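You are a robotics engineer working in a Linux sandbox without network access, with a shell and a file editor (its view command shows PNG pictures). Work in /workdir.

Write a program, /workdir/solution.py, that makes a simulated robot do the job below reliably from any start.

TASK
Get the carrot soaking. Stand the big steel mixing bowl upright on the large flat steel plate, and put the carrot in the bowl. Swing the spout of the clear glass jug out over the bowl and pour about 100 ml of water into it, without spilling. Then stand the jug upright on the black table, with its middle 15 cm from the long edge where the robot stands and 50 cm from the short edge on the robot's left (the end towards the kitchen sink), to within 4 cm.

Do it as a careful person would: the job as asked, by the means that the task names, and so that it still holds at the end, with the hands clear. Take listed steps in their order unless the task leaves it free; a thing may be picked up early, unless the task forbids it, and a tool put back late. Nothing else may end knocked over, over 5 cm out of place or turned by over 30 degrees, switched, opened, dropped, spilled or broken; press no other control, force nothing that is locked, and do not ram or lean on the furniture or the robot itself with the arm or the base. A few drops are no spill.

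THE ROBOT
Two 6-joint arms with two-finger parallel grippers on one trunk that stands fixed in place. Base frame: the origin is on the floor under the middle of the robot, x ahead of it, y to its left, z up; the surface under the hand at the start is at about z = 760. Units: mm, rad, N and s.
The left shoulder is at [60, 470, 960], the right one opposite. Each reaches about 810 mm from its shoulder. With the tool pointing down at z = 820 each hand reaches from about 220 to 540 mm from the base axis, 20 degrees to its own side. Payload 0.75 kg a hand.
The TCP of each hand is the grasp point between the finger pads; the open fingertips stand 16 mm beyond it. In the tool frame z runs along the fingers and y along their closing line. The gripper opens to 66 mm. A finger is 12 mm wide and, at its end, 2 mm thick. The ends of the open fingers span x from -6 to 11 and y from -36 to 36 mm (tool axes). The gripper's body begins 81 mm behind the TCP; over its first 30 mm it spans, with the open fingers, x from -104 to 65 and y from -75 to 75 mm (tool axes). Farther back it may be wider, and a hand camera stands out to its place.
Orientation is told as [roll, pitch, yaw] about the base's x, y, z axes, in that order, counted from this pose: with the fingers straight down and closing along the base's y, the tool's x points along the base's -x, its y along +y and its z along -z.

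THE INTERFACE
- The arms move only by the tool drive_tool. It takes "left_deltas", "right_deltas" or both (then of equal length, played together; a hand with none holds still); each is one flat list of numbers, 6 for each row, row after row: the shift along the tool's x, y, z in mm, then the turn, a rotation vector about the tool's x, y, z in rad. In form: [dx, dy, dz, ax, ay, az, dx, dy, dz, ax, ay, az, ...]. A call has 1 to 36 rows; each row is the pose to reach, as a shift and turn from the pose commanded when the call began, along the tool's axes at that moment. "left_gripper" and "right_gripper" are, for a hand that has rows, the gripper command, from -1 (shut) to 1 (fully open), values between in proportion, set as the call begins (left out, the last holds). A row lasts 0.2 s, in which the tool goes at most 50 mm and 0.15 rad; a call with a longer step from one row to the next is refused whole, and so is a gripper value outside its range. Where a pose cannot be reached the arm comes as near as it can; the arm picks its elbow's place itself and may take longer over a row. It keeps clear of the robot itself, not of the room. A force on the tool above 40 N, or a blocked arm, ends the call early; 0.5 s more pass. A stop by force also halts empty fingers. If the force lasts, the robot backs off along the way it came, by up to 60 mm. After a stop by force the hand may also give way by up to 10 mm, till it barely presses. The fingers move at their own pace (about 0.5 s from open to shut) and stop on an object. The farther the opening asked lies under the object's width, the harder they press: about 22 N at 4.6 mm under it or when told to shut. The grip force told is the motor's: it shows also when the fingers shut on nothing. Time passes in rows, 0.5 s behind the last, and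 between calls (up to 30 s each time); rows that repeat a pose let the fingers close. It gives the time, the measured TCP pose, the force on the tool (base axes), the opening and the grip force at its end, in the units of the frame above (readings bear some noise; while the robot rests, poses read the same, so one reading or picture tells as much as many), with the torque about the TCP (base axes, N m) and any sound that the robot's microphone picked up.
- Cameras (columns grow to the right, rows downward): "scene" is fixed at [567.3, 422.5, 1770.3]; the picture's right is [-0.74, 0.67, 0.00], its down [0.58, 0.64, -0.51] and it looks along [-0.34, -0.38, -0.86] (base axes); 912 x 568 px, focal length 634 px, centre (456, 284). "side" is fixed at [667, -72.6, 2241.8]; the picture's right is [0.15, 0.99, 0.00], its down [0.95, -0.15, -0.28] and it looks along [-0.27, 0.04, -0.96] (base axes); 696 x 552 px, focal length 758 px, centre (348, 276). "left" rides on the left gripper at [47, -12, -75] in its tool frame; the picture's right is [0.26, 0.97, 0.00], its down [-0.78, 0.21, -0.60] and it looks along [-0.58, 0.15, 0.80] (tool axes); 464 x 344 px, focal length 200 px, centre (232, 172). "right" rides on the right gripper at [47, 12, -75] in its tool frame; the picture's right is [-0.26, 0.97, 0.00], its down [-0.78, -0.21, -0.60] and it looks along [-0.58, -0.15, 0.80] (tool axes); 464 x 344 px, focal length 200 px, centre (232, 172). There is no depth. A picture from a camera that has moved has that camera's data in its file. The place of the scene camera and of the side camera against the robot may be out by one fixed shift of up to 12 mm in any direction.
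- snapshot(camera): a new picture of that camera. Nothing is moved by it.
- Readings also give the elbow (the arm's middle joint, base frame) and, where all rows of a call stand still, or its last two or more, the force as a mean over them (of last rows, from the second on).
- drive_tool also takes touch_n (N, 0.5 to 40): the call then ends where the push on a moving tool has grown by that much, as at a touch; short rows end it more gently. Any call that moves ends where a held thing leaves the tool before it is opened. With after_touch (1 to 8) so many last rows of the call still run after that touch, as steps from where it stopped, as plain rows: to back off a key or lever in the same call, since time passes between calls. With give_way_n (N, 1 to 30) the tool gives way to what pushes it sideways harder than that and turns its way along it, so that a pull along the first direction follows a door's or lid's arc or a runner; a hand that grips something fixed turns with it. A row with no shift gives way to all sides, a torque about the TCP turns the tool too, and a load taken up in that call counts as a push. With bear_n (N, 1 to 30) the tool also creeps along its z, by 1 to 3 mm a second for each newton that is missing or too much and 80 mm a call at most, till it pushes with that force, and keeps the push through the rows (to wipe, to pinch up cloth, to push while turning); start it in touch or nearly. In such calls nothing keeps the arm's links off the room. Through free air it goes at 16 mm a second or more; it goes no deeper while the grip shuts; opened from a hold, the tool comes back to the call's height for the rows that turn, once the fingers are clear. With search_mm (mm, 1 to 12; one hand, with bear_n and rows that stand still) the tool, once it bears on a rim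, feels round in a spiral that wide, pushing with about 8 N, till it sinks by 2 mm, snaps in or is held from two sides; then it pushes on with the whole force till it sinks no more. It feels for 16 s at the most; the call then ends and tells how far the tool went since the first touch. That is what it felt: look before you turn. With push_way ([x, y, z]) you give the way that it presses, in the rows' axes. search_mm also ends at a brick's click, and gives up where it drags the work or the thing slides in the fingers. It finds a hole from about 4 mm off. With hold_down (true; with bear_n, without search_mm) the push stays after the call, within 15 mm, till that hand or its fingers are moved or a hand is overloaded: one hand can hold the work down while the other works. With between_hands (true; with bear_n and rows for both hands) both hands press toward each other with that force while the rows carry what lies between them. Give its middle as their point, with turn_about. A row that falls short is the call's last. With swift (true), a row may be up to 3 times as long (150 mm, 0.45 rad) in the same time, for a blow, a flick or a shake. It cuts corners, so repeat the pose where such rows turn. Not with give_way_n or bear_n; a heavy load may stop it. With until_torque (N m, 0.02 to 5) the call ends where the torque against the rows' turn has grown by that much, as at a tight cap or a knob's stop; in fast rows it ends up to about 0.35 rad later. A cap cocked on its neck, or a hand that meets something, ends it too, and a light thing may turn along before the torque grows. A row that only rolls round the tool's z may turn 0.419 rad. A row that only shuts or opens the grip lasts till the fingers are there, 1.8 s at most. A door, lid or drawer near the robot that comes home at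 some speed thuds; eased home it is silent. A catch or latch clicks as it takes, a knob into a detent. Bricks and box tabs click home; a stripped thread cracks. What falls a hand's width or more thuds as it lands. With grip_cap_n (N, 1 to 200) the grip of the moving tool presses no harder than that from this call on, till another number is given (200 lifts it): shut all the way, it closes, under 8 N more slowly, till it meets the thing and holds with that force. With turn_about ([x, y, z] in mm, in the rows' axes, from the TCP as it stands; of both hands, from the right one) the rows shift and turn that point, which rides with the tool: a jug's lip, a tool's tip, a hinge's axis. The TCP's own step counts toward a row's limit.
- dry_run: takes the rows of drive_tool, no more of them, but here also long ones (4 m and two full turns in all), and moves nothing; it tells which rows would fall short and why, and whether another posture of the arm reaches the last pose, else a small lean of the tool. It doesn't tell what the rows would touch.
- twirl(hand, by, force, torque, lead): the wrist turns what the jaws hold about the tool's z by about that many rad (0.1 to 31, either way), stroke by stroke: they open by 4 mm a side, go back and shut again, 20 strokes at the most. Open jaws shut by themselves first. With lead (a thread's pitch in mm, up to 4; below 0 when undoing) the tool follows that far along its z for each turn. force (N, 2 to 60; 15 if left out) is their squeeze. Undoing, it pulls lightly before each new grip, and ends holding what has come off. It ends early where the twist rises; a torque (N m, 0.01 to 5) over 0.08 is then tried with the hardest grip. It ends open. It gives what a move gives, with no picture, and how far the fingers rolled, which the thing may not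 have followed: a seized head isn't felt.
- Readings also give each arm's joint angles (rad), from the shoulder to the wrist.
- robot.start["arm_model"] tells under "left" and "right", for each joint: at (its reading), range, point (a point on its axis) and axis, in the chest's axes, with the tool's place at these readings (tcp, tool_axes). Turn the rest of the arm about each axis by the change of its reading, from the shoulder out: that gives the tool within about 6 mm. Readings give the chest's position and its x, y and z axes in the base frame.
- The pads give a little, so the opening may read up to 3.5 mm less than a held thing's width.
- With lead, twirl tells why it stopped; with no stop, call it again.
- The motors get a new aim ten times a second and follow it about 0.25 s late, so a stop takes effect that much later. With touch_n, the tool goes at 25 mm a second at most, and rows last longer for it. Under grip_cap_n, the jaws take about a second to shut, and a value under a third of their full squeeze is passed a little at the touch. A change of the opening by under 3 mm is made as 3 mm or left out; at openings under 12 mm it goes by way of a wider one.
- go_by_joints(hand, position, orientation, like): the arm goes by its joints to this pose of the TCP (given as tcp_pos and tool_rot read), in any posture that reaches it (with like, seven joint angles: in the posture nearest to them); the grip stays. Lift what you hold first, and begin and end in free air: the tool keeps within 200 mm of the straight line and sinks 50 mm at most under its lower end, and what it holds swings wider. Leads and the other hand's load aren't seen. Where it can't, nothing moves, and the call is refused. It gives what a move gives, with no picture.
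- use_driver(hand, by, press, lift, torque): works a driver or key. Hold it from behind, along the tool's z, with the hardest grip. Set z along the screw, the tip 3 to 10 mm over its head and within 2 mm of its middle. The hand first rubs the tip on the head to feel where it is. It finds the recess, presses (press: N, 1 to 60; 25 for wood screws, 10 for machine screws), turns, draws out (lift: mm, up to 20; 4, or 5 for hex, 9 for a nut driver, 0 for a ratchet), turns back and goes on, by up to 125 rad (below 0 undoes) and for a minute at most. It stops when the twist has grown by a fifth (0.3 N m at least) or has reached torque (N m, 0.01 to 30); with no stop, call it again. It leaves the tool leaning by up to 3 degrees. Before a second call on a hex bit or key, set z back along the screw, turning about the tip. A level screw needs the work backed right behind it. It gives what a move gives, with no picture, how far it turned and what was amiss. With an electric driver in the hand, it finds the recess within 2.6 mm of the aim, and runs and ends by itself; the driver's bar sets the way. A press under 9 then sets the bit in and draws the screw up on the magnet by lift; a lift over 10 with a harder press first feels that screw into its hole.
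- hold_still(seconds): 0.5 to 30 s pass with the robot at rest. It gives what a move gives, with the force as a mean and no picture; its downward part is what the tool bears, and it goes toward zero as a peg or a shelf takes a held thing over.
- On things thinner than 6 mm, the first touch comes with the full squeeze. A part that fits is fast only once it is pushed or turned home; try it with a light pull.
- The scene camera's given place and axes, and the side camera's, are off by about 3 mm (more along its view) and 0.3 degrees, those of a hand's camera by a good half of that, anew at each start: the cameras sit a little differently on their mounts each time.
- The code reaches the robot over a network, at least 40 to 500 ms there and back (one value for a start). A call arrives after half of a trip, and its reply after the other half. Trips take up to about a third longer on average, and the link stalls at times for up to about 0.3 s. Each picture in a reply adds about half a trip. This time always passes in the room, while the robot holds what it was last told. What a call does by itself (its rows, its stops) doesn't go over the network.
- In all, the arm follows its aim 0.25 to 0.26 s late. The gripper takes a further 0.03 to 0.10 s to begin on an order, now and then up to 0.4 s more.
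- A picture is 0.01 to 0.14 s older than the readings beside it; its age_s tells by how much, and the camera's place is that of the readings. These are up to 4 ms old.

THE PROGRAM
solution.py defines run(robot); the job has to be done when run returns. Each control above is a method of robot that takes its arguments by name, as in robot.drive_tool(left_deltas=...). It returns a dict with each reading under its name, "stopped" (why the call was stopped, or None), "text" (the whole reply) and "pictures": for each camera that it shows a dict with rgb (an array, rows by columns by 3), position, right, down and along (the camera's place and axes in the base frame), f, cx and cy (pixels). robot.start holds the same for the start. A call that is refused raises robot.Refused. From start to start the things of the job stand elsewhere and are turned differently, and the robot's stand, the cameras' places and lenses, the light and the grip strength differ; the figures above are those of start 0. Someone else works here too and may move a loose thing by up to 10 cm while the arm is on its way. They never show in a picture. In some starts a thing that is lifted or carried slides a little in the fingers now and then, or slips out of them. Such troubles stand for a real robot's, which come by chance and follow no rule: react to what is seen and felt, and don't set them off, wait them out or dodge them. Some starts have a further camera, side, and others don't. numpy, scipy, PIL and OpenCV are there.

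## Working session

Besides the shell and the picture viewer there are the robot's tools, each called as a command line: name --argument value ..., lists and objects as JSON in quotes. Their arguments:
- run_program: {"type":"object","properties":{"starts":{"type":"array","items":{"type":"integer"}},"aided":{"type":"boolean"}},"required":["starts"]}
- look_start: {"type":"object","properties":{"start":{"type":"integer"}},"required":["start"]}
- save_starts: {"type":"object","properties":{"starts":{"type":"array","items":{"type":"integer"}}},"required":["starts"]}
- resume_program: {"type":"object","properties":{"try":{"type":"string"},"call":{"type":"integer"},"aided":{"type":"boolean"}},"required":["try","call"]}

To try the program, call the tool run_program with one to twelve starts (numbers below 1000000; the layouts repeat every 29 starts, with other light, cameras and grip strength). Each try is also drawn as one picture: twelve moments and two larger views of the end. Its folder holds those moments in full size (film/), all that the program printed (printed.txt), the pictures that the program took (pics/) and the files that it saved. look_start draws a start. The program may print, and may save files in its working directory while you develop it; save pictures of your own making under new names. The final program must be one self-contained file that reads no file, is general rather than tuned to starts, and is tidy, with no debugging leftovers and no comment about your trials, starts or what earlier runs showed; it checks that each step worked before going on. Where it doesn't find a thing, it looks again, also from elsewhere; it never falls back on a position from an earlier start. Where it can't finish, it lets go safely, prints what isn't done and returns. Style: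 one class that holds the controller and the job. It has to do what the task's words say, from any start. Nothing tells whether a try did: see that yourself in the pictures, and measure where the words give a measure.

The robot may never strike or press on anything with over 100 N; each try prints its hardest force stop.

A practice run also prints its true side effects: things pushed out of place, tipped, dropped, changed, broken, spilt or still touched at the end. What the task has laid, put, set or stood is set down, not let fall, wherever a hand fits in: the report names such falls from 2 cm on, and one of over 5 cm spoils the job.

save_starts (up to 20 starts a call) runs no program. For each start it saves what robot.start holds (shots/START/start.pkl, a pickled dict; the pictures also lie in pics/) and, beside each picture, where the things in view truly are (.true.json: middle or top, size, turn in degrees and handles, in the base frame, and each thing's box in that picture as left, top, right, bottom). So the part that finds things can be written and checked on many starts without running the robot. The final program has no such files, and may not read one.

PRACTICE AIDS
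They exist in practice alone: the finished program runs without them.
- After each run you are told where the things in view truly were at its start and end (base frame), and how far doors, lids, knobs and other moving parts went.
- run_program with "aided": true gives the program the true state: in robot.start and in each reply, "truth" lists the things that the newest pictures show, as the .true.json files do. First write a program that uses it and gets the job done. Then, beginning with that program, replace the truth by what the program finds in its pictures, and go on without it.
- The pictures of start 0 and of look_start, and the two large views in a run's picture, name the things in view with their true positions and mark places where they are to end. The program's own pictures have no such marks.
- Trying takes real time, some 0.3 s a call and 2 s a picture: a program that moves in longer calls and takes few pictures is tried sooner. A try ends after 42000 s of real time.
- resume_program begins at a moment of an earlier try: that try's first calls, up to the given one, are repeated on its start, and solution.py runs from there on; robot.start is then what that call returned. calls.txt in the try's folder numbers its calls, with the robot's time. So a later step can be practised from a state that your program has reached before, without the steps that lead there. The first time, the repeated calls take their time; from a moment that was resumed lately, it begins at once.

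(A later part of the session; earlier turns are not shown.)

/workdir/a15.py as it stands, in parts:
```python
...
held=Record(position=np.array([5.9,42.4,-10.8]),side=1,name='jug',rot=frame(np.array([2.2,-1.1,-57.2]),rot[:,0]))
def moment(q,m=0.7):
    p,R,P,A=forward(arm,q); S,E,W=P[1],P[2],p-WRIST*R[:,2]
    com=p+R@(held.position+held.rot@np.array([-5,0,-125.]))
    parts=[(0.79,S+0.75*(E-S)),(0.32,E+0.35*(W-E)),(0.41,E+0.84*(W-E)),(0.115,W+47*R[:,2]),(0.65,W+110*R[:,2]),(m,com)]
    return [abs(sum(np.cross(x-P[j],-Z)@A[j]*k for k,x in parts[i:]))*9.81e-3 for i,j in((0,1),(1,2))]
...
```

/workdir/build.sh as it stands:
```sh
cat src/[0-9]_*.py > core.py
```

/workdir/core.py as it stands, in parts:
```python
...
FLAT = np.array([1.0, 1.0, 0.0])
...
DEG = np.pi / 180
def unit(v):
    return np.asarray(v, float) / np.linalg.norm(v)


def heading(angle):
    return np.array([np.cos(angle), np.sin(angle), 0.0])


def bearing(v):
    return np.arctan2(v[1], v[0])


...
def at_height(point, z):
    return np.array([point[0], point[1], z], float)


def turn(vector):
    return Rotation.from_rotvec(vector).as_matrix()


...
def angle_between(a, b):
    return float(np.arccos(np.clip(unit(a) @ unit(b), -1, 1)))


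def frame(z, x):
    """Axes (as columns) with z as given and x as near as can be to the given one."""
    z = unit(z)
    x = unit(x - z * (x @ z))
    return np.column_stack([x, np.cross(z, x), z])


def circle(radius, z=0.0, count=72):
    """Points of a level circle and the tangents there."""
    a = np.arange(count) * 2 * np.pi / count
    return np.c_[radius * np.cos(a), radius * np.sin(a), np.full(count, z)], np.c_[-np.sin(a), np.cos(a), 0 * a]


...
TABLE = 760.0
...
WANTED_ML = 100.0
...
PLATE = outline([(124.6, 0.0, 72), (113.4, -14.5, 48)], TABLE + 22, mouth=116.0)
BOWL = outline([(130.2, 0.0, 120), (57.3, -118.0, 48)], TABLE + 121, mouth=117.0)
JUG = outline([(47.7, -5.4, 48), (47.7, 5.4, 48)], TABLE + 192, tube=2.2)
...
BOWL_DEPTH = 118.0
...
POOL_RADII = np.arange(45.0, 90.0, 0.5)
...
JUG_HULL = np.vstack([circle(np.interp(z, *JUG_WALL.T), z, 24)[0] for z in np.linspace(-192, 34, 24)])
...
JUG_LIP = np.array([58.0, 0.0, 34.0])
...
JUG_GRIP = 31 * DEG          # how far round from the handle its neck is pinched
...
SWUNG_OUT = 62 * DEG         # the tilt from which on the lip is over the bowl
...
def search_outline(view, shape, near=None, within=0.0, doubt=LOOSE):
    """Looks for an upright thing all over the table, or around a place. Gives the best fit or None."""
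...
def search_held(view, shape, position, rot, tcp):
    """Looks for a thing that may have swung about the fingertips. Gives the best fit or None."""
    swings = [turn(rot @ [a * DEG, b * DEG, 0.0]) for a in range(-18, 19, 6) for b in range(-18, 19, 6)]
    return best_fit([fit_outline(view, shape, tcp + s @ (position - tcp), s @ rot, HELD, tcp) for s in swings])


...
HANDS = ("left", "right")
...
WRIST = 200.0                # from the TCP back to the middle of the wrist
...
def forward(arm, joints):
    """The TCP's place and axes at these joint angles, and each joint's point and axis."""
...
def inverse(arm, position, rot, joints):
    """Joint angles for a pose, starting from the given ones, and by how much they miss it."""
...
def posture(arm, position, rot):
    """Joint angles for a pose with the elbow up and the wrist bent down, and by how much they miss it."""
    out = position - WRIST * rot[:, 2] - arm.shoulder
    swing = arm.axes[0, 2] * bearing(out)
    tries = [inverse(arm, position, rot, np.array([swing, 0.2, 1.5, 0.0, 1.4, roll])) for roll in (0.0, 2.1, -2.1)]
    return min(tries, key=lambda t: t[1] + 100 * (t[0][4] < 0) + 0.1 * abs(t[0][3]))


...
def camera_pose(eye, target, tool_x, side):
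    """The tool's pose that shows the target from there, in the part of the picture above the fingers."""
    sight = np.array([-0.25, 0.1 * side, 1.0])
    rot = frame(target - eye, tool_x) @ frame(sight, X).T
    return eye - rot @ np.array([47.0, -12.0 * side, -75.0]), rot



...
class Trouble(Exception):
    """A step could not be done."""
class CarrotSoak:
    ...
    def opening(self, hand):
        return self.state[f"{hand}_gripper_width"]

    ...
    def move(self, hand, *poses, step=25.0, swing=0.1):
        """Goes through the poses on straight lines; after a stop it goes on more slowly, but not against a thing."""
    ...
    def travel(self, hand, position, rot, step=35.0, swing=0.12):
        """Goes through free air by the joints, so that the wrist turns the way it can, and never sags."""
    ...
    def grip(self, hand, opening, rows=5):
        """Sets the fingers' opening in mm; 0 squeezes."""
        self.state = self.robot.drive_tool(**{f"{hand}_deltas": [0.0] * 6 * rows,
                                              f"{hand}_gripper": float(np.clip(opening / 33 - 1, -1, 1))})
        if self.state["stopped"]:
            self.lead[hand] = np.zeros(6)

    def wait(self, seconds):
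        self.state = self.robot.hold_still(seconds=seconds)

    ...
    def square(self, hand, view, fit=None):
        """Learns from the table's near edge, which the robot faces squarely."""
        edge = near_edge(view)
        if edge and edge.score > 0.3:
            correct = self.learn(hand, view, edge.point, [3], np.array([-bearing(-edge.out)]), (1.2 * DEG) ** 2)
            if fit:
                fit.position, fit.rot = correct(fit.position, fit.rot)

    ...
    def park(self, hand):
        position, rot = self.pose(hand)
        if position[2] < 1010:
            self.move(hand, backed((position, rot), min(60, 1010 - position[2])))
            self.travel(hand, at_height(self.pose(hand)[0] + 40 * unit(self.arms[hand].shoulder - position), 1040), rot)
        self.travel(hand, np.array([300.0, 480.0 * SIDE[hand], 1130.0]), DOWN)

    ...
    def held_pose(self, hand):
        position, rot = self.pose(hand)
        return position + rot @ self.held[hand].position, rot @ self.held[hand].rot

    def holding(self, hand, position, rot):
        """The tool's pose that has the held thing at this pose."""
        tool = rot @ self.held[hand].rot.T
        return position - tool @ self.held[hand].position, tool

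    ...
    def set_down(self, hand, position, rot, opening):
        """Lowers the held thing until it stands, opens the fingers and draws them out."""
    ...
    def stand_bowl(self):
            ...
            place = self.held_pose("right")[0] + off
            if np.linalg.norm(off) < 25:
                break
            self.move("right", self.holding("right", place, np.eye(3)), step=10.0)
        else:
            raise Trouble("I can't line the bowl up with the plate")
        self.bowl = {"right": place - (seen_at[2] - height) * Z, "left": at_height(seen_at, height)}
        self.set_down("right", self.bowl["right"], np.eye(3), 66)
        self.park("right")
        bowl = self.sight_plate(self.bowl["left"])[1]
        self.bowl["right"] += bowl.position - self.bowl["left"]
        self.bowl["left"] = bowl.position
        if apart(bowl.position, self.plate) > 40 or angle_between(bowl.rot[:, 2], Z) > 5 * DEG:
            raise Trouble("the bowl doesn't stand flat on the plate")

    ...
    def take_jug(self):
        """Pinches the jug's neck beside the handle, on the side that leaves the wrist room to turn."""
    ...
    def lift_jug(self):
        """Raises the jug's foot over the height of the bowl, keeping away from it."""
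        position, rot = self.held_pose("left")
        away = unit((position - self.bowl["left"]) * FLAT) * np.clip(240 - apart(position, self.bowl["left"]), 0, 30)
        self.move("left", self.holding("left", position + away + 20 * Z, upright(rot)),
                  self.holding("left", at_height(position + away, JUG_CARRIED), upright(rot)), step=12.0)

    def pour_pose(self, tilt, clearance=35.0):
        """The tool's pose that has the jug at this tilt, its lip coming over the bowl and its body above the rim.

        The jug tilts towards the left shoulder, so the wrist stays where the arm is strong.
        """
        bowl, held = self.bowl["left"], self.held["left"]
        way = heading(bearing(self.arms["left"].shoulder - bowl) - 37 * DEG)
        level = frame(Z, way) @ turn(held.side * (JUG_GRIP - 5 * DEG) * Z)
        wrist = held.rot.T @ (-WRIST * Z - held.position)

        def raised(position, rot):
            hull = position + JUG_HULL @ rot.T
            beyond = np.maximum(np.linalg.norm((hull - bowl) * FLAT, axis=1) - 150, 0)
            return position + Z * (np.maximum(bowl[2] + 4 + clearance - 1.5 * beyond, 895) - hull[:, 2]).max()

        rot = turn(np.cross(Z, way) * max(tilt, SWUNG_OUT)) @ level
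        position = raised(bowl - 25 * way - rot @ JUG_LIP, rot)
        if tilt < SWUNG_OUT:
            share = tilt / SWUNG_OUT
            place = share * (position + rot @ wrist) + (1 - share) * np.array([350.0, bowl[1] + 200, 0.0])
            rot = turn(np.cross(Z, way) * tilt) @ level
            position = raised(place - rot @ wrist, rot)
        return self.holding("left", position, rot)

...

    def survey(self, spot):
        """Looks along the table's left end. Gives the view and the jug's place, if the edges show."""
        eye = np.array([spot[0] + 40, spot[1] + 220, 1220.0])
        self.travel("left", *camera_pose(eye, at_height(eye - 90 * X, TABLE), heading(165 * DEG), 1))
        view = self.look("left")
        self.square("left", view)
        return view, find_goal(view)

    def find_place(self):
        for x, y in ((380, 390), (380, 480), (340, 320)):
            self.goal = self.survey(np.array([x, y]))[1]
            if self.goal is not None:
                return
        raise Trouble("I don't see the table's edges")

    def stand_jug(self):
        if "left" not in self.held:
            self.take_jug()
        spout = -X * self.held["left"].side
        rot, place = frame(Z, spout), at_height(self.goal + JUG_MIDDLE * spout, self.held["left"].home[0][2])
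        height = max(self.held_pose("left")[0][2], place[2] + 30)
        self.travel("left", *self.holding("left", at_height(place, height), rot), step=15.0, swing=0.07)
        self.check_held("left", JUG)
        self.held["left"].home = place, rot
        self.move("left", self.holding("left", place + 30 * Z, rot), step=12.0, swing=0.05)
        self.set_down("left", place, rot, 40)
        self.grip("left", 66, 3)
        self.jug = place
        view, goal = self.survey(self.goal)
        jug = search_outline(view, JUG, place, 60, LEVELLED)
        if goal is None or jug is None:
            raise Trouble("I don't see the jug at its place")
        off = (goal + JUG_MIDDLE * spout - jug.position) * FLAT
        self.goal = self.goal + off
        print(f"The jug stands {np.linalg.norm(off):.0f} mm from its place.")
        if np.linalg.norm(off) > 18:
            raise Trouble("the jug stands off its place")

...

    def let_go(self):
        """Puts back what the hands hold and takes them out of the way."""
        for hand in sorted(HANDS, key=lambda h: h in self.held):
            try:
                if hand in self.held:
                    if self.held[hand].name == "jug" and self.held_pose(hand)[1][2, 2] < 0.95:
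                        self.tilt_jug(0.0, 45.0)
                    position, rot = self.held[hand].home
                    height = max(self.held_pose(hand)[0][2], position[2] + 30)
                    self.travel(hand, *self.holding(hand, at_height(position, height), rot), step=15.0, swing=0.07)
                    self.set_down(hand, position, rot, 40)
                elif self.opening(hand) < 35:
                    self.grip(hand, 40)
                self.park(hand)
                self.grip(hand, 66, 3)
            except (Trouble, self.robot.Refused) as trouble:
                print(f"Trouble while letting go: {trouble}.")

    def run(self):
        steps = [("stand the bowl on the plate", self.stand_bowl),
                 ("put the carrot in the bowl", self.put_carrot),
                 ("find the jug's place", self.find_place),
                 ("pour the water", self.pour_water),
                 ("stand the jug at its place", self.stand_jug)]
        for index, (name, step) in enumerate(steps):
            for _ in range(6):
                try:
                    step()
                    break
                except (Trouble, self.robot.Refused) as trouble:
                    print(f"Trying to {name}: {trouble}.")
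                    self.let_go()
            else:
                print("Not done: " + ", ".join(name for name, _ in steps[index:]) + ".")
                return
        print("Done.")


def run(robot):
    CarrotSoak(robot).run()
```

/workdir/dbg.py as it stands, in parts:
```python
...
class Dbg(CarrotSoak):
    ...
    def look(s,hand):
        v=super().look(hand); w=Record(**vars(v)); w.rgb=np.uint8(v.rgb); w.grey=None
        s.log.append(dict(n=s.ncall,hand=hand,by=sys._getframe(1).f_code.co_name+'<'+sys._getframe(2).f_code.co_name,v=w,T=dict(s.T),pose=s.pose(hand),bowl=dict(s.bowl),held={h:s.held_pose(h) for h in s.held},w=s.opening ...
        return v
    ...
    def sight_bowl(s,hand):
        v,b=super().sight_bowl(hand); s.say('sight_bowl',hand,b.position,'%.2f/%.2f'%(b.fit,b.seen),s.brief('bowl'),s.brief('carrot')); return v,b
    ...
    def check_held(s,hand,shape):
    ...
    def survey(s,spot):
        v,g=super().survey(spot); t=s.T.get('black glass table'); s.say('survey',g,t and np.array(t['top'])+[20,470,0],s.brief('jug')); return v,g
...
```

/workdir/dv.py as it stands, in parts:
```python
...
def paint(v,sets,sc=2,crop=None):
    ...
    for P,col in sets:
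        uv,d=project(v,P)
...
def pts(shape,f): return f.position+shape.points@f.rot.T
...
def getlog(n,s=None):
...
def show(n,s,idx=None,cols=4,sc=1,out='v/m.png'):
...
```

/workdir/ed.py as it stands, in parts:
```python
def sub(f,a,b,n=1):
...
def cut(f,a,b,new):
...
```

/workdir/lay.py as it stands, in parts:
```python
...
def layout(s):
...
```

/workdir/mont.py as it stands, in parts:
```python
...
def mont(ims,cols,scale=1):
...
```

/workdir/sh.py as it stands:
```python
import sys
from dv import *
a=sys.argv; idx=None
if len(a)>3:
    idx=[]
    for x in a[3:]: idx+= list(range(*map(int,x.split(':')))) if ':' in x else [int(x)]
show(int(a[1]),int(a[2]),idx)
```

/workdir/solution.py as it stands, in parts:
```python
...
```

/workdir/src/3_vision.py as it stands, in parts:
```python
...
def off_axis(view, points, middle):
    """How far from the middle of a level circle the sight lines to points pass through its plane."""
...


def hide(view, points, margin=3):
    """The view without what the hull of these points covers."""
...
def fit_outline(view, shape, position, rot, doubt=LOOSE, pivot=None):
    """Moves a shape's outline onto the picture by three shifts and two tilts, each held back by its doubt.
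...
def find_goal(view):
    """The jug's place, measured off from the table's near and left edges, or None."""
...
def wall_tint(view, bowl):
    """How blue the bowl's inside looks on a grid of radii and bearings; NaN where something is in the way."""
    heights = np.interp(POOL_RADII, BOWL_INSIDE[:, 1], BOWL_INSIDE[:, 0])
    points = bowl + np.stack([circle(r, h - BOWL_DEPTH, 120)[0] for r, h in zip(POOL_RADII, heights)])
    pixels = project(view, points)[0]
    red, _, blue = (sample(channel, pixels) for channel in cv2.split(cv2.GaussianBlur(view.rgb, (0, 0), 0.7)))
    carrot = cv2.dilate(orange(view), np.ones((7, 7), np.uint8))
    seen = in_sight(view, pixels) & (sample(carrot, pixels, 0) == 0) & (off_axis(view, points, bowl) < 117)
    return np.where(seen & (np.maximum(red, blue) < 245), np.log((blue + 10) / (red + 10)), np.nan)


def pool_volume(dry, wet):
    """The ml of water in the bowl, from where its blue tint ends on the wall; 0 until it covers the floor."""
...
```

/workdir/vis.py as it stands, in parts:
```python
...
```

```bash
cd /workdir; cat ed.py; cp -r src src_bak2; python - <<'E'
from ed import *
cut('6','    def pour_pose(self','    def survey(self','''    def jug_axes(self, tilt):
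        """The jug tilts roughly towards the left shoulder, with the pinched side on top."""
        way = heading(bearing(self.arms["left"].shoulder - self.bowl["left"]) - 37 * DEG)
        return turn(np.cross(Z, way) * tilt) @ frame(Z, way) @ turn(self.held["left"].side * (JUG_GRIP - 5 * DEG) * Z)

    def lack_of_height(self, position, rot):
        """How far the jug has to rise from this pose to stay clear of the bowl; the more upright, the more room."""
        hull, bowl = position + JUG_HULL @ rot.T, self.bowl["left"]
        beyond = np.maximum(np.linalg.norm((hull - bowl) * FLAT, axis=1) - 150, 0)
        room = 38 + 35 * max(rot[2, 2], 0) ** 2
        return (bowl[2] + room - np.minimum(1.5 * beyond, 25) - hull[:, 2]).max()

    def pour_pose(self, tilt, joints):
        """The tool's pose with the jug at this tilt just above the bowl, with the upper arm where these joints have it.

        The shoulder can hold the jug that far out but can't lift it there, so the elbow and the wrist do the pouring.
        """
        elbow, wrist = forward(self.arms["left"], joints)[2][[2, 4]]
        length, out = np.linalg.norm(wrist - elbow), unit((wrist - elbow) * FLAT)
        rot = self.jug_axes(tilt)
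        tcp, tool = self.holding("left", np.zeros(3), rot)
        to_jug, rise = WRIST * tool[:, 2] - tcp, 0.0
        for _ in range(8):
            position = elbow + out * np.sqrt(length ** 2 - rise ** 2) + rise * Z + to_jug
            rise = np.clip(rise + self.lack_of_height(position, rot), -0.9 * length, 0.53 * length)
        return position + tcp, tool

    def swing_out_jug(self):
        """Carries the upright jug over the bowl, to where tilting will bring its lip over the bowl's middle."""
        rot = self.jug_axes(88 * DEG)
        position = self.bowl["left"] - rot @ JUG_LIP
        position = position + self.lack_of_height(position, rot) * Z
        joints, miss = posture(self.arms["left"], *self.holding("left", position, rot))
        if miss > 5:
            raise Trouble("the bowl is out of reach")
        pose = self.pour_pose(0.0, joints)
        self.travel("left", *pose, step=15.0, swing=0.07)
        self.move("left", pose)

    def jug_tilt(self):
        return angle_between(self.held_pose("left")[1][:, 2], Z)

    def tilt_jug(self, tilt, swing=0.05):
        now, joints = self.jug_tilt(), self.joints("left")
        tilts = np.linspace(now, tilt, 2 + int(abs(tilt - now) / (5 * DEG)))[1:]
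        self.move("left", *(self.pour_pose(t, joints) for t in tilts), step=15.0, swing=swing)

    def water_tint(self):
        """Looks into the bowl past the jug, and makes sure that the bowl is still there."""
        position, rot = self.held_pose("left")
        view = hide(self.look("right"), position + self.bowl["right"] - self.bowl["left"] + JUG_HULL @ rot.T)
        bowl = fit_outline(view, BOWL, self.bowl["right"], np.eye(3), (5.0, 5.0, 5.0, 2 * DEG, 2 * DEG))
        if bowl.fit < 0.6:
            raise Trouble("the bowl is no longer where it was")
        return wall_tint(view, bowl)

    def pour_water(self):
        self.park("left")
        self.sight_bowl("right")
        self.take_jug()
        self.lift_jug()
        self.sight_bowl("right")
        self.swing_out_jug()
        for tilt in (30 * DEG, 55 * DEG):
            self.tilt_jug(tilt)
            self.check_held("left", JUG)
        self.tilt_jug(SWUNG_OUT)
        if self.dry is None:
            self.dry = self.water_tint()
        tilt, poured = 68 * DEG, pool_volume(self.dry, self.water_tint())
        while poured < WANTED_ML - 6 and tilt < 108 * DEG:
            tilt += np.clip((WANTED_ML - poured) / 40, 0.5, 1.5) * DEG
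            self.tilt_jug(tilt, swing=0.01)
            self.wait(2.0)
            poured = pool_volume(self.dry, self.water_tint())
            print(f"tilt {tilt / DEG:.1f} poured {poured:.0f}")
        self.tilt_jug(tilt - 15 * DEG)
        self.wait(3.0)
        poured = pool_volume(self.dry, self.water_tint())
        self.tilt_jug(0.0)
        print(f"The bowl holds about {poured:.0f} ml of water.")
        if poured < WANTED_ML - 25:
            raise Trouble("too little water has come out")

''')
sub('3','''    points = bowl + np.stack([circle(r, h - BOWL_DEPTH, 120)[0] for r, h in zip(POOL_RADII, heights)])
''','''    points = bowl.position + np.stack([circle(r, h - BOWL_DEPTH, 120)[0] for r, h in zip(POOL_RADII, heights)]) @ bowl.rot.T
''')
sub('3','(off_axis(view, points, bowl) < 117)','(off_axis(view, points, bowl.position) < 117)')
cut('6','    def let_go(self','def run(robot)','''    def let_go(self):
        """Puts back what the hands hold and takes them out of the way."""
        for hand in sorted(HANDS, key=lambda h: h not in self.held):
            if hand in self.held:
                if self.held[hand].name == "jug" and self.jug_tilt() > 15 * DEG:
                    self.tilt_jug(0.0)
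                position, rot = self.held[hand].home
                height = max(self.held_pose(hand)[0][2], position[2] + 30)
                self.travel(hand, *self.holding(hand, at_height(position, height), rot), step=15.0, swing=0.07)
                self.set_down(hand, position, rot, 40)
            elif self.opening(hand) < 35:
                self.grip(hand, 40)
            self.park(hand)
            self.grip(hand, 66, 3)

    def attempt(self, name, step, times, tidy):
        """Tries a step up to so many times, tidying up before each new try. True if it has worked."""
        for count in range(times):
            try:
                if count:
                    tidy()
                step()
                return True
            except (Trouble, self.robot.Refused) as trouble:
                print(f"Trying to {name}: {trouble}.")
        return False

    def run(self):
        steps = [("stand the bowl on the plate", self.stand_bowl),
                 ("put the carrot in the bowl", self.put_carrot),
                 ("find the jug's place", self.find_place),
                 ("pour the water", self.pour_water),
                 ("stand the jug at its place", self.stand_jug)]
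        for index, (name, step) in enumerate(steps):
            if not self.attempt(name, step, 6, self.let_go):
                self.attempt("let go", self.let_go, 3, lambda: self.wait(1.0))
                print("Not done: " + ", ".join(name for name, _ in steps[index:]) + ".")
                return
        print("Done.")


''')
sub('6','''        if "left" not in self.held:
            self.take_jug()
''','''        self.park("right")
        if "left" not in self.held:
            self.take_jug()
''')
E
sh build.sh; cat > a16.py <<'E'
from a15 import *
class R: start=d
c=CarrotSoak(R()); c.held={'left':held}
for s in (0,18,28,7,3):
    c.bowl={'left':at_height(layout(s).plate,885)}; b=c.bowl['left']
    rot=c.jug_axes(88*DEG); position=b-rot@JUG_LIP; position=position+c.lack_of_height(position,rot)*Z
    J,miss=posture(arm,*c.holding('left',position,rot)); q=J; print('start',s,miss)
    for t in (108,100,90,80,70,62,50,30,15,0):
        P=c.pour_pose(t*DEG,J); q,miss=inverse(arm,*P,q); r=P[1]@held.rot; p=P[0]+P[1]@held.position
        print(t,np.round(q/DEG),'%.1f'%miss,'G',np.array(moment(q)),'lip',p+r@JUG_LIP-b,'lack %.0f'%c.lack_of_height(p,r),'low %.0f'%(p+JUG_HULL@r.T)[:,2].min(),'tcp',P[0])
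for x in (330,370,420):
  for y in (540,600,690):
    for back,z in((90,1220),(60,1220),(40,1220),(60,1180)):
        eye=np.array([x,y,z],float); P=camera_pose(eye,at_height(eye-back*X,TABLE),heading(165*DEG),1); q,m=posture(arm,*P); print(eye,back,np.round(q/DEG),'%.0f'%m,end=' | ')
    print()
E
python a16.py
```

```text
def sub(f,a,b,n=1):
    p=[x for x in __import__('glob').glob('/workdir/src/*.py') if x.split('/')[-1].startswith(str(f))][0]; s=open(p).read()
    assert s.count(a)>=1,('missing',a)
    assert n==0 or s.count(a)==n,('count',s.count(a),a)
    open(p,'w').write(s.replace(a,b))
def cut(f,a,b,new):
    p=[x for x in __import__('glob').glob('/workdir/src/*.py') if x.split('/')[-1].startswith(str(f))][0]; s=open(p).read()
    i=s.index(a); j=s.index(b,i) if b else len(s); open(p,'w').write(s[:i]+new+s[j:])
start 0 0.0005414036256503273
108 [ 36.  25. 118. 128.  86. -66.] 0.0 G [9.9 5.1] lip [-50.2  12.1  45.3] lack 0 low 923 tcp [ 347.    69.8 1034.4]
100 [ 36.  25. 111. 123.  75. -59.] 0.1 G [10.5  5.6] lip [-27.4   2.8  45.6] lack 0 low 923 tcp [ 370.    46.1 1031.9]
90 [ 36.  25. 103. 113.  64. -49.] 0.0 G [11.   6.1] lip [-6.3  1.  46.6] lack 0 low 922 tcp [ 391.3   27.2 1026.6]
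80 [ 36.  25.  92.  97.  55. -31.] 0.0 G [11.6  6.7] lip [19.6  0.5 72.1] lack -0 low 918 tcp [ 417.4   10.8 1043.1]
70 [36. 25. 81. 77. 53. -9.] 0.0 G [11.9  7. ] lip [ 36.1  10.8 104.9] lack 0 low 915 tcp [ 434.2    7.1 1064.1]
62 [36. 25. 71. 61. 57.  7.] 0.0 G [11.9  7. ] lip [ 43.1  26.1 138.4] lack -0 low 919 tcp [ 441.3   12.8 1086.6]
50 [36. 25. 57. 43. 70. 26.] 0.0 G [11.7  6.8] lip [ 41.3  61.2 196. ] lack -0 low 937 tcp [ 439.7   36.6 1125.4]
30 [36. 25. 43. 26. 95. 37.] 0.0 G [10.8  5.9] lip [ 24.  135.  258.8] lack 0 low 949 tcp [ 422.4  101.  1153.1]
15 [ 36.  24.  38.  15. 109.  37.] 0.1 G [10.1  5.3] lip [ 14.6 188.  288.4] lack -0 low 956 tcp [ 413.   155.2 1155.3]
0 [ 36.  24.  40.   2. 117.  32.] 0.0 G [9.8 4.9] lip [ 17.2 229.1 299. ] lack 0 low 958 tcp [ 415.5  204.4 1139.8]
start 18 0.0002843273398526933
108 [ 39.  32. 103. 129.  81. -60.] 0.0 G [11.5  5.7] lip [-38.3   6.1  45.3] lack 0 low 923 tcp [ 381.6   17.4 1034.4]
100 [ 39.  32.  96. 123.  71. -54.] 0.1 G [11.9  6.2] lip [-21.2  -0.3  45.6] lack 0 low 923 tcp [ 398.7   -3.5 1031.9]
90 [ 39.  32.  90. 112.  61. -43.] 0.0 G [12.3  6.5] lip [-4.9  0.3 46.6] lack 0 low 922 tcp [ 414.9  -20.  1026.6]
80 [ 39.  32.  78.  94.  53. -24.] 0.0 G [12.7  7. ] lip [15.3  2.6 73.1] lack 0 low 918 tcp [ 435.1  -33.6 1044. ]
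70 [39. 32. 67. 73. 53. -2.] 0.0 G [12.9  7.2] lip [ 27.3  15.6 107.3] lack -0 low 917 tcp [ 447.   -34.6 1066.5]
62 [39. 32. 58. 58. 59. 14.] 0.0 G [12.9  7.1] lip [ 30.6  33.5 142.9] lack 0 low 924 tcp [ 450.3  -26.2 1091.1]
50 [39. 32. 44. 41. 73. 31.] 0.0 G [12.5  6.7] lip [ 24.4  72.8 196. ] lack -0 low 937 tcp [ 444.     1.7 1125.4]
30 [39. 32. 29. 26. 99. 41.] 0.1 G [11.4  5.7] lip [  2.8 152.2 258.8] lack 0 low 949 tcp [ 422.4   71.6 1153.1]
15 [ 39.  32.  26.  15. 113.  40.] 0.1 G [10.8  5.1] lip [ -4.4 204.7 281.6] lack 7 low 949 tcp [ 415.2  125.4 1148.5]
0 [ 39.  32.  26.   3. 123.  34.] 0.0 G [10.4  4.6] lip [ -3.7 247.7 299. ] lack 0 low 958 tcp [ 416.   176.5 1139.8]
start 28 0.0002939986248803893
108 [ 43.  32. 103. 129.  81. -61.] 0.0 G [11.4  5.7] lip [-38.3   9.6  45.3] lack 0 low 923 tcp [ 342.6   -4.3 1034.4]
100 [ 43.  32.  97. 123.  71. -54.] 0.1 G [11.8  6.1] lip [-21.5   1.6  45.6] lack 0 low 923 tcp [ 358.2  -26.6 1031.9]
90 [ 43.  32.  90. 112.  61. -43.] 0.0 G [12.2  6.5] lip [-4.9  0.8 46.6] lack 0 low 922 tcp [ 373.3  -44.6 1026.6]
80 [ 43.  32.  79.  94.  53. -24.] 0.0 G [12.7  7. ] lip [15.7  1.2 73.1] lack 0 low 918 tcp [ 392.6  -59.9 1044. ]
70 [43. 32. 68. 73. 53. -3.] 0.0 G [12.9  7.2] lip [ 28.9  13.  107.2] lack 0 low 917 tcp [ 404.6  -62.1 1066.5]
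62 [43. 32. 58. 58. 59. 14.] 0.0 G [12.8  7.1] lip [ 33.9  30.4 142.2] lack 0 low 923 tcp [ 408.8  -54.2 1090.4]
50 [43. 32. 45. 42. 73. 30.] 0.0 G [12.4  6.7] lip [ 31.   69.8 196. ] lack -0 low 937 tcp [ 405.   -26.1 1125.4]
30 [43. 32. 30. 26. 99. 41.] 0.1 G [11.4  5.7] lip [ 16.1 150.3 258.8] lack 0 low 949 tcp [ 389.3   45.  1153.1]
15 [ 43.  32.  26.  15. 113.  40.] 0.1 G [10.8  5.1] lip [ 12.6 203.8 283.2] lack 5 low 950 tcp [ 385.8   99.7 1150.1]
0 [ 43.  32.  27.   3. 123.  34.] 0.0 G [10.3  4.6] lip [ 17.4 246.  299. ] lack 0 low 958 tcp [ 391.4  150.  1139.8]
start 7 0.0006901490131719565
108 [ 25.   9. 145. 123.  95. -73.] 0.0 G [6.8 3.9] lip [-71.2  10.1  51.8] lack -6 low 929 tcp [ 288.1  180.4 1040.9]
100 [ 25.   9. 138. 120.  84. -67.] 0.0 G [7.4 4.5] lip [-43.    3.8  45.6] lack 0 low 923 tcp [ 317.7  159.8 1031.9]
90 [ 25.   9. 129. 113.  72. -57.] 0.0 G [8.2 5.2] lip [-9.7  1.1 46.6] lack 0 low 922 tcp [ 352.9  140.  1026.6]
80 [ 25.   9. 116. 100.  61. -40.] 0.0 G [8.9 6. ] lip [28.   0.9 70.1] lack 0 low 915 tcp [ 392.2  124.1 1041. ]
70 [ 25.   9. 105.  82.  57. -21.] 0.0 G [9.4 6.5] lip [52.2 10.9 99.7] lack 0 low 909 tcp [ 418.   120.1 1058.9]
62 [25.  9. 95. 67. 58. -5.] 0.0 G [9.6 6.7] lip [ 64.6  24.5 130.9] lack 0 low 912 tcp [ 431.4  124.2 1079.1]
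50 [25.  9. 81. 47. 69. 15.] 0.0 G [9.6 6.7] lip [ 69.9  54.3 191.1] lack 0 low 933 tcp [ 437.8  142.7 1120.5]
30 [25.  9. 66. 27. 90. 29.] 0.0 G [9. 6.] lip [ 53.9 120.3 258.8] lack 0 low 949 tcp [ 422.8  199.3 1153.1]
15 [ 25.   9.  61.  15. 103.  30.] 0.1 G [8.5 5.5] lip [ 42.4 169.7 288.4] lack -0 low 956 tcp [ 411.2  249.9 1155.3]
0 [ 25.   9.  63.   2. 110.  26.] 0.0 G [8.1 5.2] lip [ 40.3 211.8 299. ] lack 0 low 958 tcp [ 408.2  300.1 1139.8]
start 3 0.00036586285644234765
108 [ 33.  29. 108. 129.  83. -63.] 0.0 G [10.9  5.5] lip [-43.1   4.8  45.3] lack 0 low 923 tcp [ 405.    64.5 1034.4]
100 [ 33.  29. 102. 123.  72. -56.] 0.1 G [11.4  6. ] lip [-23.4  -1.1  45.6] lack 0 low 923 tcp [ 425.9   44.3 1031.9]
90 [ 33.  29.  95. 113.  62. -45.] 0.0 G [11.8  6.4] lip [-5.5  0.1 46.6] lack 0 low 922 tcp [ 445.3   28.5 1026.6]
80 [ 33.  29.  83.  95.  54. -27.] 0.0 G [12.3  6.9] lip [16.8  3.1 73.1] lack -0 low 918 tcp [ 469.    15.6 1044. ]
70 [33. 29. 72. 75. 53. -5.] 0.0 G [12.5  7.1] lip [ 29.4  16.1 106.4] lack 0 low 916 tcp [ 482.8   14.7 1065.6]
62 [33. 29. 63. 59. 58. 12.] 0.0 G [12.5  7.1] lip [ 32.7  33.3 142.1] lack -0 low 923 tcp [ 486.9   22.3 1090.3]
50 [33. 29. 49. 42. 72. 29.] 0.0 G [12.2  6.8] lip [ 24.9  70.4 196. ] lack -0 low 937 tcp [ 480.2   48.1 1125.4]
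30 [33. 29. 35. 26. 97. 39.] 0.0 G [11.2  5.8] lip [ -1.4 145.5 258.8] lack 0 low 949 tcp [ 454.7  113.8 1153.1]
15 [ 33.  29.  30.  15. 112.  39.] 0.0 G [10.5  5.1] lip [-16.  198.8 288.4] lack 0 low 956 tcp [ 440.   168.3 1155.3]
0 [ 33.  29.  31.   2. 121.  34.] 0.0 G [10.2  4.7] lip [-15.9 239.6 299. ] lack 0 low 958 tcp [ 439.3  217.2 1139.8]
[ 330.  540. 1220.] 90 [-11.   4.  75.  -4. 126. -27.] 3 | [ 330.  540. 1220.] 60 [-12.   3.  75.  -3. 124. -27.] 0 | [ 330.  540. 1220.] 40 [-12.   3.  75.  -2. 122. -27.] 0 | [ 330.  540. 1180.] 60 [-11.   2.  84.  -3. 117. -27.] 0 | 
[ 330.  600. 1220.] 90 [-20.   8.  71.  -9. 126. -38.] 4 | [ 330.  600. 1220.] 60 [-20.   7.  71.  -7. 124. -37.] 0 | [ 330.  600. 1220.] 40 [-21.   6.  71.  -6. 122. -37.] 0 | [ 330.  600. 1180.] 60 [-20.   6.  80.  -7. 117. -36.] 0 | 
[ 330.  690. 1220.] 90 [-31.  16.  58. -15. 126. -53.] 11 | [ 330.  690. 1220.] 60 [-32.  16.  58. -12. 126. -52.] 0 | [ 330.  690. 1220.] 40 [-32.  15.  58. -11. 124. -51.] 0 | [ 330.  690. 1180.] 60 [-32.  14.  69. -12. 118. -50.] 0 | 
[ 370.  540. 1220.] 90 [-10.  13.  64.  -3. 126. -26.] 19 | [ 370.  540. 1220.] 60 [-10.  12.  64.  -3. 126. -26.] 4 | [ 370.  540. 1220.] 40 [-11.  11.  64.  -2. 125. -26.] 0 | [ 370.  540. 1180.] 60 [-10.  10.  74.  -3. 119. -26.] 0 | 
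[ 370.  600. 1220.] 90 [-18.  16.  58.  -8. 126. -36.] 23 | [ 370.  600. 1220.] 60 [-18.  15.  59.  -6. 126. -36.] 9 | [ 370.  600. 1220.] 40 [-19.  14.  59.  -5. 126. -35.] 0 | [ 370.  600. 1180.] 60 [-18.  13.  69.  -6. 120. -35.] 0 | 
[ 370.  690. 1220.] 90 [-29.  27.  41. -15. 126. -52.] 44 | [ 370.  690. 1220.] 60 [-29.  26.  42. -12. 126. -50.] 30 | [ 370.  690. 1220.] 40 [-29.  25.  43. -10. 126. -49.] 21 | [ 370.  690. 1180.] 60 [-29.  22.  56. -11. 122. -48.] 0 | 
[ 420.  540. 1220.] 90 [ -9.  27.  41.  -3. 126. -25.] 61 | [ 420.  540. 1220.] 60 [ -9.  25.  43.  -2. 126. -25.] 41 | [ 420.  540. 1220.] 40 [ -9.  24.  44.  -2. 126. -25.] 29 | [ 420.  540. 1180.] 60 [ -9.  22.  57.  -2. 124. -24.] 0 | 
[ 420.  600. 1220.] 90 [-16.  34.  27.  -9. 126. -37.] 90 | [ 420.  600. 1220.] 60 [-16.  31.  33.  -7. 126. -35.] 61 | [ 420.  600. 1220.] 40 [-17.  29.  35.  -5. 126. -34.] 46 | [ 420.  600. 1180.] 60 [-16.  25.  52.  -6. 126. -33.] 0 | 
[ 420.  690. 1220.] 90 [-26.  48.   2. -18. 126. -54.] 72 | [ 420.  690. 1220.] 60 [-26.  48.   2. -14. 126. -52.] 60 | [ 420.  690. 1220.] 40 [-26.  47.   2. -12. 126. -50.] 52 | [ 420.  690. 1180.] 60 [-26.  37.  30. -11. 126. -47.] 38 | 
```

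```bash
cd /workdir; python - <<'E'
from ed import *
cut('6','    def survey(self','    def stand_jug(self','''    def survey(self, spot):
        """Looks along the table's left end. Gives the view and the jug's place, if the edges show."""
        for height in range(1220, 1130, -10):
            eye = np.array([spot[0] - 10, spot[1] + 180, height])
            pose = camera_pose(eye, at_height(eye - 60 * X, TABLE), heading(165 * DEG), 1)
            if posture(self.arms["left"], *pose)[1] < 1:
                break
        self.travel("left", *pose)
        view = self.look("left")
        self.square("left", view)
        return view, find_goal(view)

    def find_place(self):
        for spot in ((380, 380), (380, 470), (330, 320), (330, 420)):
            self.goal = self.survey(spot)[1]
            if self.goal is not None:
                return
        raise Trouble("I don't see the table's edges")

''')
sub('6','rot = self.jug_axes(88 * DEG)','rot = self.jug_axes(86 * DEG)')
E
sh build.sh; printf "import sys; sys.path.insert(0,'/workdir')\nfrom dbg import run\n" > solution.py; python -c "import solution"
```

```text
(no output)
```

run_program --starts '[18]' --aided true

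```text
start 18: the program ran to its end; ended at 246 s after 126 calls; force stops 0; side effects: none; picture: runs/020_start18/film.png
truly, at the start (base frame, mm): steel mixing bowl middle [362.0, -259.0, 822.0], turned -88.0 degrees; large steel plate middle [393.0, 24.0, 772.0], turned 174.0 degrees; carrot middle [304.0, -465.0, 776.0], turned 161.0 degrees; glass jug middle [386.0, 235.0, 873.0], turned -180.0 degrees; black glass table top [350.0, -150.0, 760.0], turned 90.0 degrees; small burner knob middle [510.0, 113.0, 843.0], turned to 0.0 degrees (shut 0.0, open 160.0); big burner knob middle [510.0, -247.0, 843.0], turned to 0.0 degrees (shut 0.0, open 160.0); banana leaf middle [659.0, -247.0, 950.0], its own corners [[721.0, -349.0, 954.0], [702.0, -136.0, 955.0], [598.0, -145.0, 959.0], [616.0, -358.0, 958.0]], 100% lying open; white plate middle [685.0, -247.0, 944.0], turned 90.0 degrees
truly, at the end (base frame, mm): steel mixing bowl middle [360.0, -231.0, 822.0], turned -89.0 degrees; large steel plate middle [393.0, 24.0, 772.0], turned 174.0 degrees; carrot middle [304.0, -465.0, 776.0], turned 161.0 degrees; glass jug middle [386.0, 235.0, 873.0], turned -180.0 degrees; black glass table top [350.0, -150.0, 760.0], turned 90.0 degrees; cauliflower middle [330.0, 565.0, 826.0], turned 90.0 degrees; idli pot lid middle [578.0, 420.0, 909.0], turned 90.0 degrees; batter tub middle [555.0, -525.0, 813.0], turned 90.0 degrees; big burner knob middle [510.0, -247.0, 843.0], turned to 0.0 degrees (shut 0.0, open 160.0); idli pot middle [578.0, 420.0, 821.0], turned 118.0 degrees
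truly, parts that move: small burner knob turns from 0 (shut) to 160 (open) degrees: 0 at the start, 0 to 0 on the way, 0 at the end; big burner knob turns from 0 (shut) to 160 (open) degrees: 0 at the start, 0 to 0 on the way, 0 at the end
[6 9s] locate plate [376.1  18.8 781.8] 0.95/0.83 plate [393, 24, 772] y174 t0 z760
[8 17s] plate [376.1  18.8 781.8] None plate [393, 24, 772] y174 t0 z760
[10 19s] locate bowl [ 367.3 -252.9  881.3] 0.88/0.92 bowl [362, -259, 822] y-88 t0 z760
[17 32s] take bowl right err [-0.5 -0.   3. ] w 3.4 F 32.6 [ 360.3 -259.5  883.4] -2 bowl [363, -259, 824] y-89 t3 z754
Trying to stand the bowl on the plate: the fingers have missed the bowl.
[26 51s] locate bowl [ 362.7 -254.9  880.3] 0.90/0.77 bowl [361, -260, 822] y-89 t0 z760
[33 63s] take bowl right err [ 3.9 -0.6  5.5] w 3.7 F 33.3 [ 358.1 -261.5  882.6] -1 bowl [362, -259, 825] y-89 t2 z756
Trying to stand the bowl on the plate: the fingers have missed the bowl.
[42 77s] locate bowl [ 364.1 -252.1  880.1] 0.90/0.79 bowl [363, -258, 822] y-89 t0 z760
[49 89s] take bowl right err [0.2 0.4 3.3] w 3.4 F 33.0 [ 359.7 -258.6  882.6] -0 bowl [362, -255, 824] y-88 t2 z754
Trying to stand the bowl on the plate: the fingers have missed the bowl.
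[58 103s] locate bowl [ 360. -251.  880.] 0.88/0.77 bowl [360, -256, 822] y-89 t0 z760
[65 116s] take bowl right err [ 0.5 -1.8  1.8] w 14.9 F 33.1 [ 356.4 -257.5  882.3] -0 bowl [361, -253, 825] y-88 t1 z760
[67 118s] held False [ -0.  123.4  25.9] [  0.2  19.8 -53.8] tilt 0.3 [ 356.8 -259.3  927.4] bowl [362, -255, 869] y-89 t0 z805
Trying to stand the bowl on the plate: I don't see the bowl over the plate.
[85 163s] locate bowl [ 357.9 -240.6  880.2] 0.87/0.76 bowl [359, -246, 822] y-88 t0 z760
[92 175s] take bowl right err [ 0.7 -1.4  2.2] w 14.9 F 33.2 [ 354.9 -247.1  881.8] -0 bowl [362, -243, 826] y-89 t1 z761
[94 178s] held False [ -0.  123.4  25.9] [  0.1  19.7 -53.8] tilt 0.2 [ 353.7 -249.4  926.1] bowl [360, -246, 867] y-89 t1 z802
Trying to stand the bowl on the plate: I don't see the bowl over the plate.
[112 222s] locate bowl [ 359.7 -234.2  880.5] 0.88/0.77 bowl [361, -239, 822] y-86 t0 z760
[119 235s] take bowl right err [ 2.9 -0.4  4.1] w 3.4 F 33.0 [ 356.5 -240.   882. ] -0 bowl [362, -235, 825] y-88 t4 z753
Trying to stand the bowl on the plate: the fingers have missed the bowl.
Not done: stand the bowl on the plate, put the carrot in the bowl, find the jug's place, pour the water, stand the jug at its place.
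```

```bash
cd /workdir; python sh.py 20 18 0:16; cat runs/020_start18/calls.txt | head -20
```

```text
1 1.7 s drive_tool
2 2.0 s snapshot
3 5.0 s drive_tool
4 5.3 s snapshot
5 8.7 s drive_tool
6 9.0 s snapshot
7 16.7 s drive_tool
8 17.0 s snapshot
9 18.9 s drive_tool
10 19.2 s snapshot
11 23.5 s drive_tool
12 23.9 s snapshot
13 25.1 s drive_tool
14 26.9 s drive_tool
15 27.9 s drive_tool
16 28.9 s drive_tool
17 31.5 s drive_tool
18 38.3 s drive_tool
19 39.7 s drive_tool
20 41.7 s drive_tool
```

View /workdir/v/m.png

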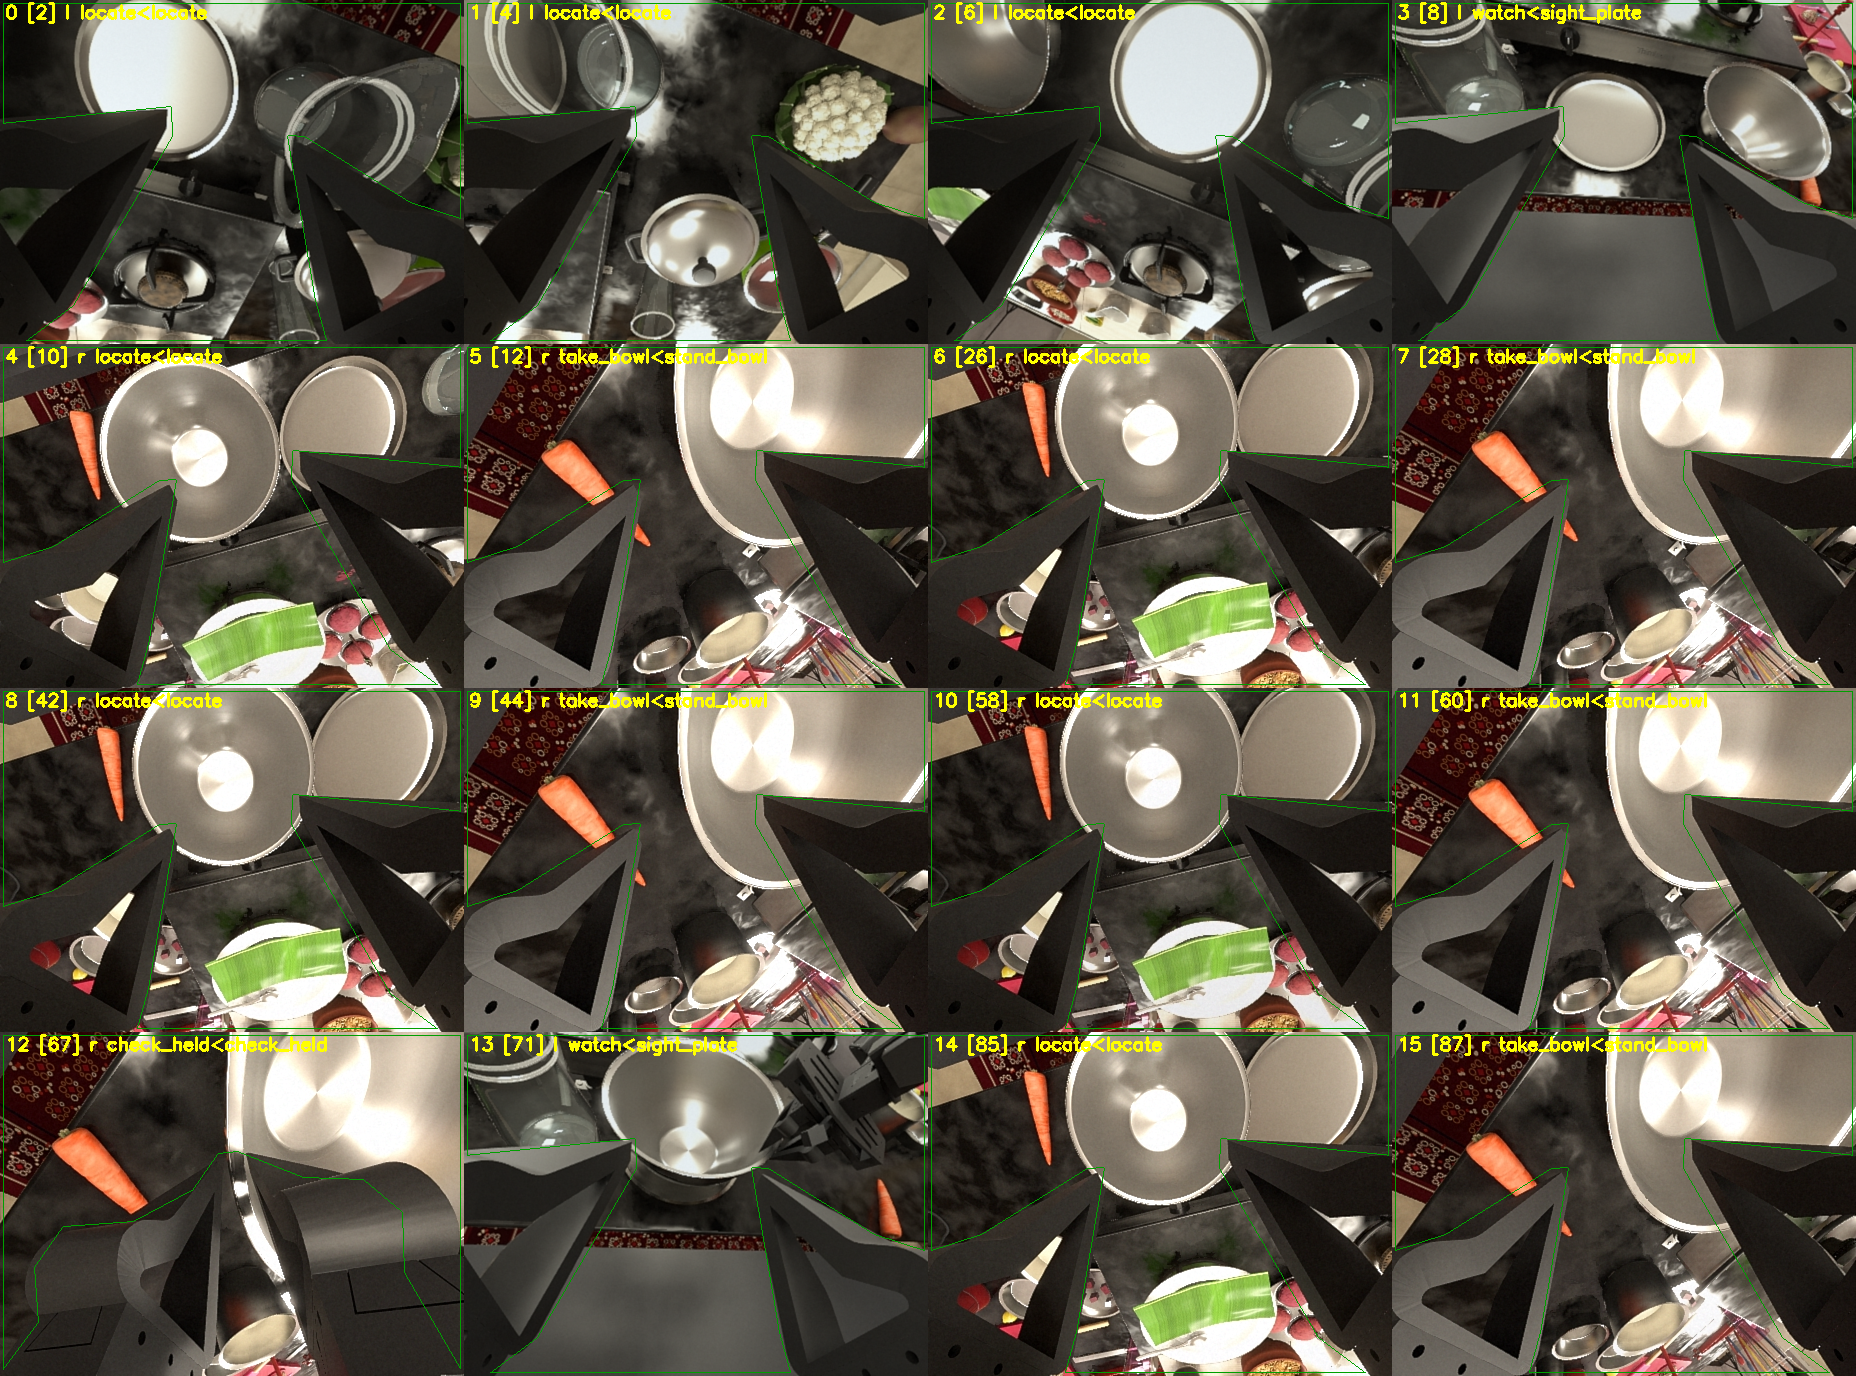

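```bash
cd /workdir; cat > a17.py <<'E'
from dv import *
import core
L=getlog(20,18); ims=[]
got=[]
ob=core.best_fit
def bf(fits):
    got.append(fits); return ob(fits)
core.best_fit=bf
for k,shape,near,w in((0,PLATE,None,0),(3,PLATE,np.array([376.1,18.8,781.8]),130),(13,BOWL,np.array([376,18,926.]),60),(12,BOWL,0,0)):
    e=L[k]; v=e['v']
    if k==12: search_held(v,BOWL,*e['held']['right'],e['pose'][0])
    else: search_outline(v,shape,near,w)
    F=sorted(got[-1],key=lambda f:-f.fit*f.seen/(f.seen+.3))[:4]
    print(k,[(f.position,'%.2f %.2f t%.1f'%(f.fit,f.seen,angle_between(f.rot[:,2],Z)/DEG)) for f in F])
    ims.append(paint(v,[(pts(shape,f),c) for f,c in zip(F[:1],[(0,0,255),(0,255,0)])],2))
cv2.imwrite('v/m.png',mont(ims,2))
E
python a17.py
```

```text
0 [(array([373.1, -20. , 786. ]), '0.67 0.68 t1.3'), (array([374.5,  -1.1, 788.2]), '0.65 0.74 t2.9'), (array([378.9, -14.8, 801.2]), '0.65 0.68 t4.3'), (array([372.6, -19.6, 786.9]), '0.65 0.67 t1.3')]
3 [(array([361.4,  59.9, 755.5]), '0.68 0.87 t1.0'), (array([336.6,  67.6, 767.1]), '0.57 0.84 t6.5'), (array([360.9,  52.2, 777.1]), '0.55 0.88 t6.2'), (array([306.6,  95.9, 801.9]), '0.35 0.80 t6.7')]
13 [(array([358.2,  37.5, 902.9]), '0.46 0.88 t2.7'), (array([315. ,  34.6, 914.1]), '0.35 0.90 t3.4'), (array([332.1,  28. , 917. ]), '0.29 0.88 t4.2'), (array([355.9,  73.3, 926.7]), '0.27 0.73 t0.3')]
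12 [(array([ 358.5, -258.8,  928.1]), '0.60 0.29 t0.5'), (array([ 357.9, -258.3,  929. ]), '0.55 0.29 t0.3'), (array([ 358.8, -259.4,  927.1]), '0.44 0.28 t2.0'), (array([ 337.1, -282. ,  990. ]), '0.50 0.15 t31.6')]
```

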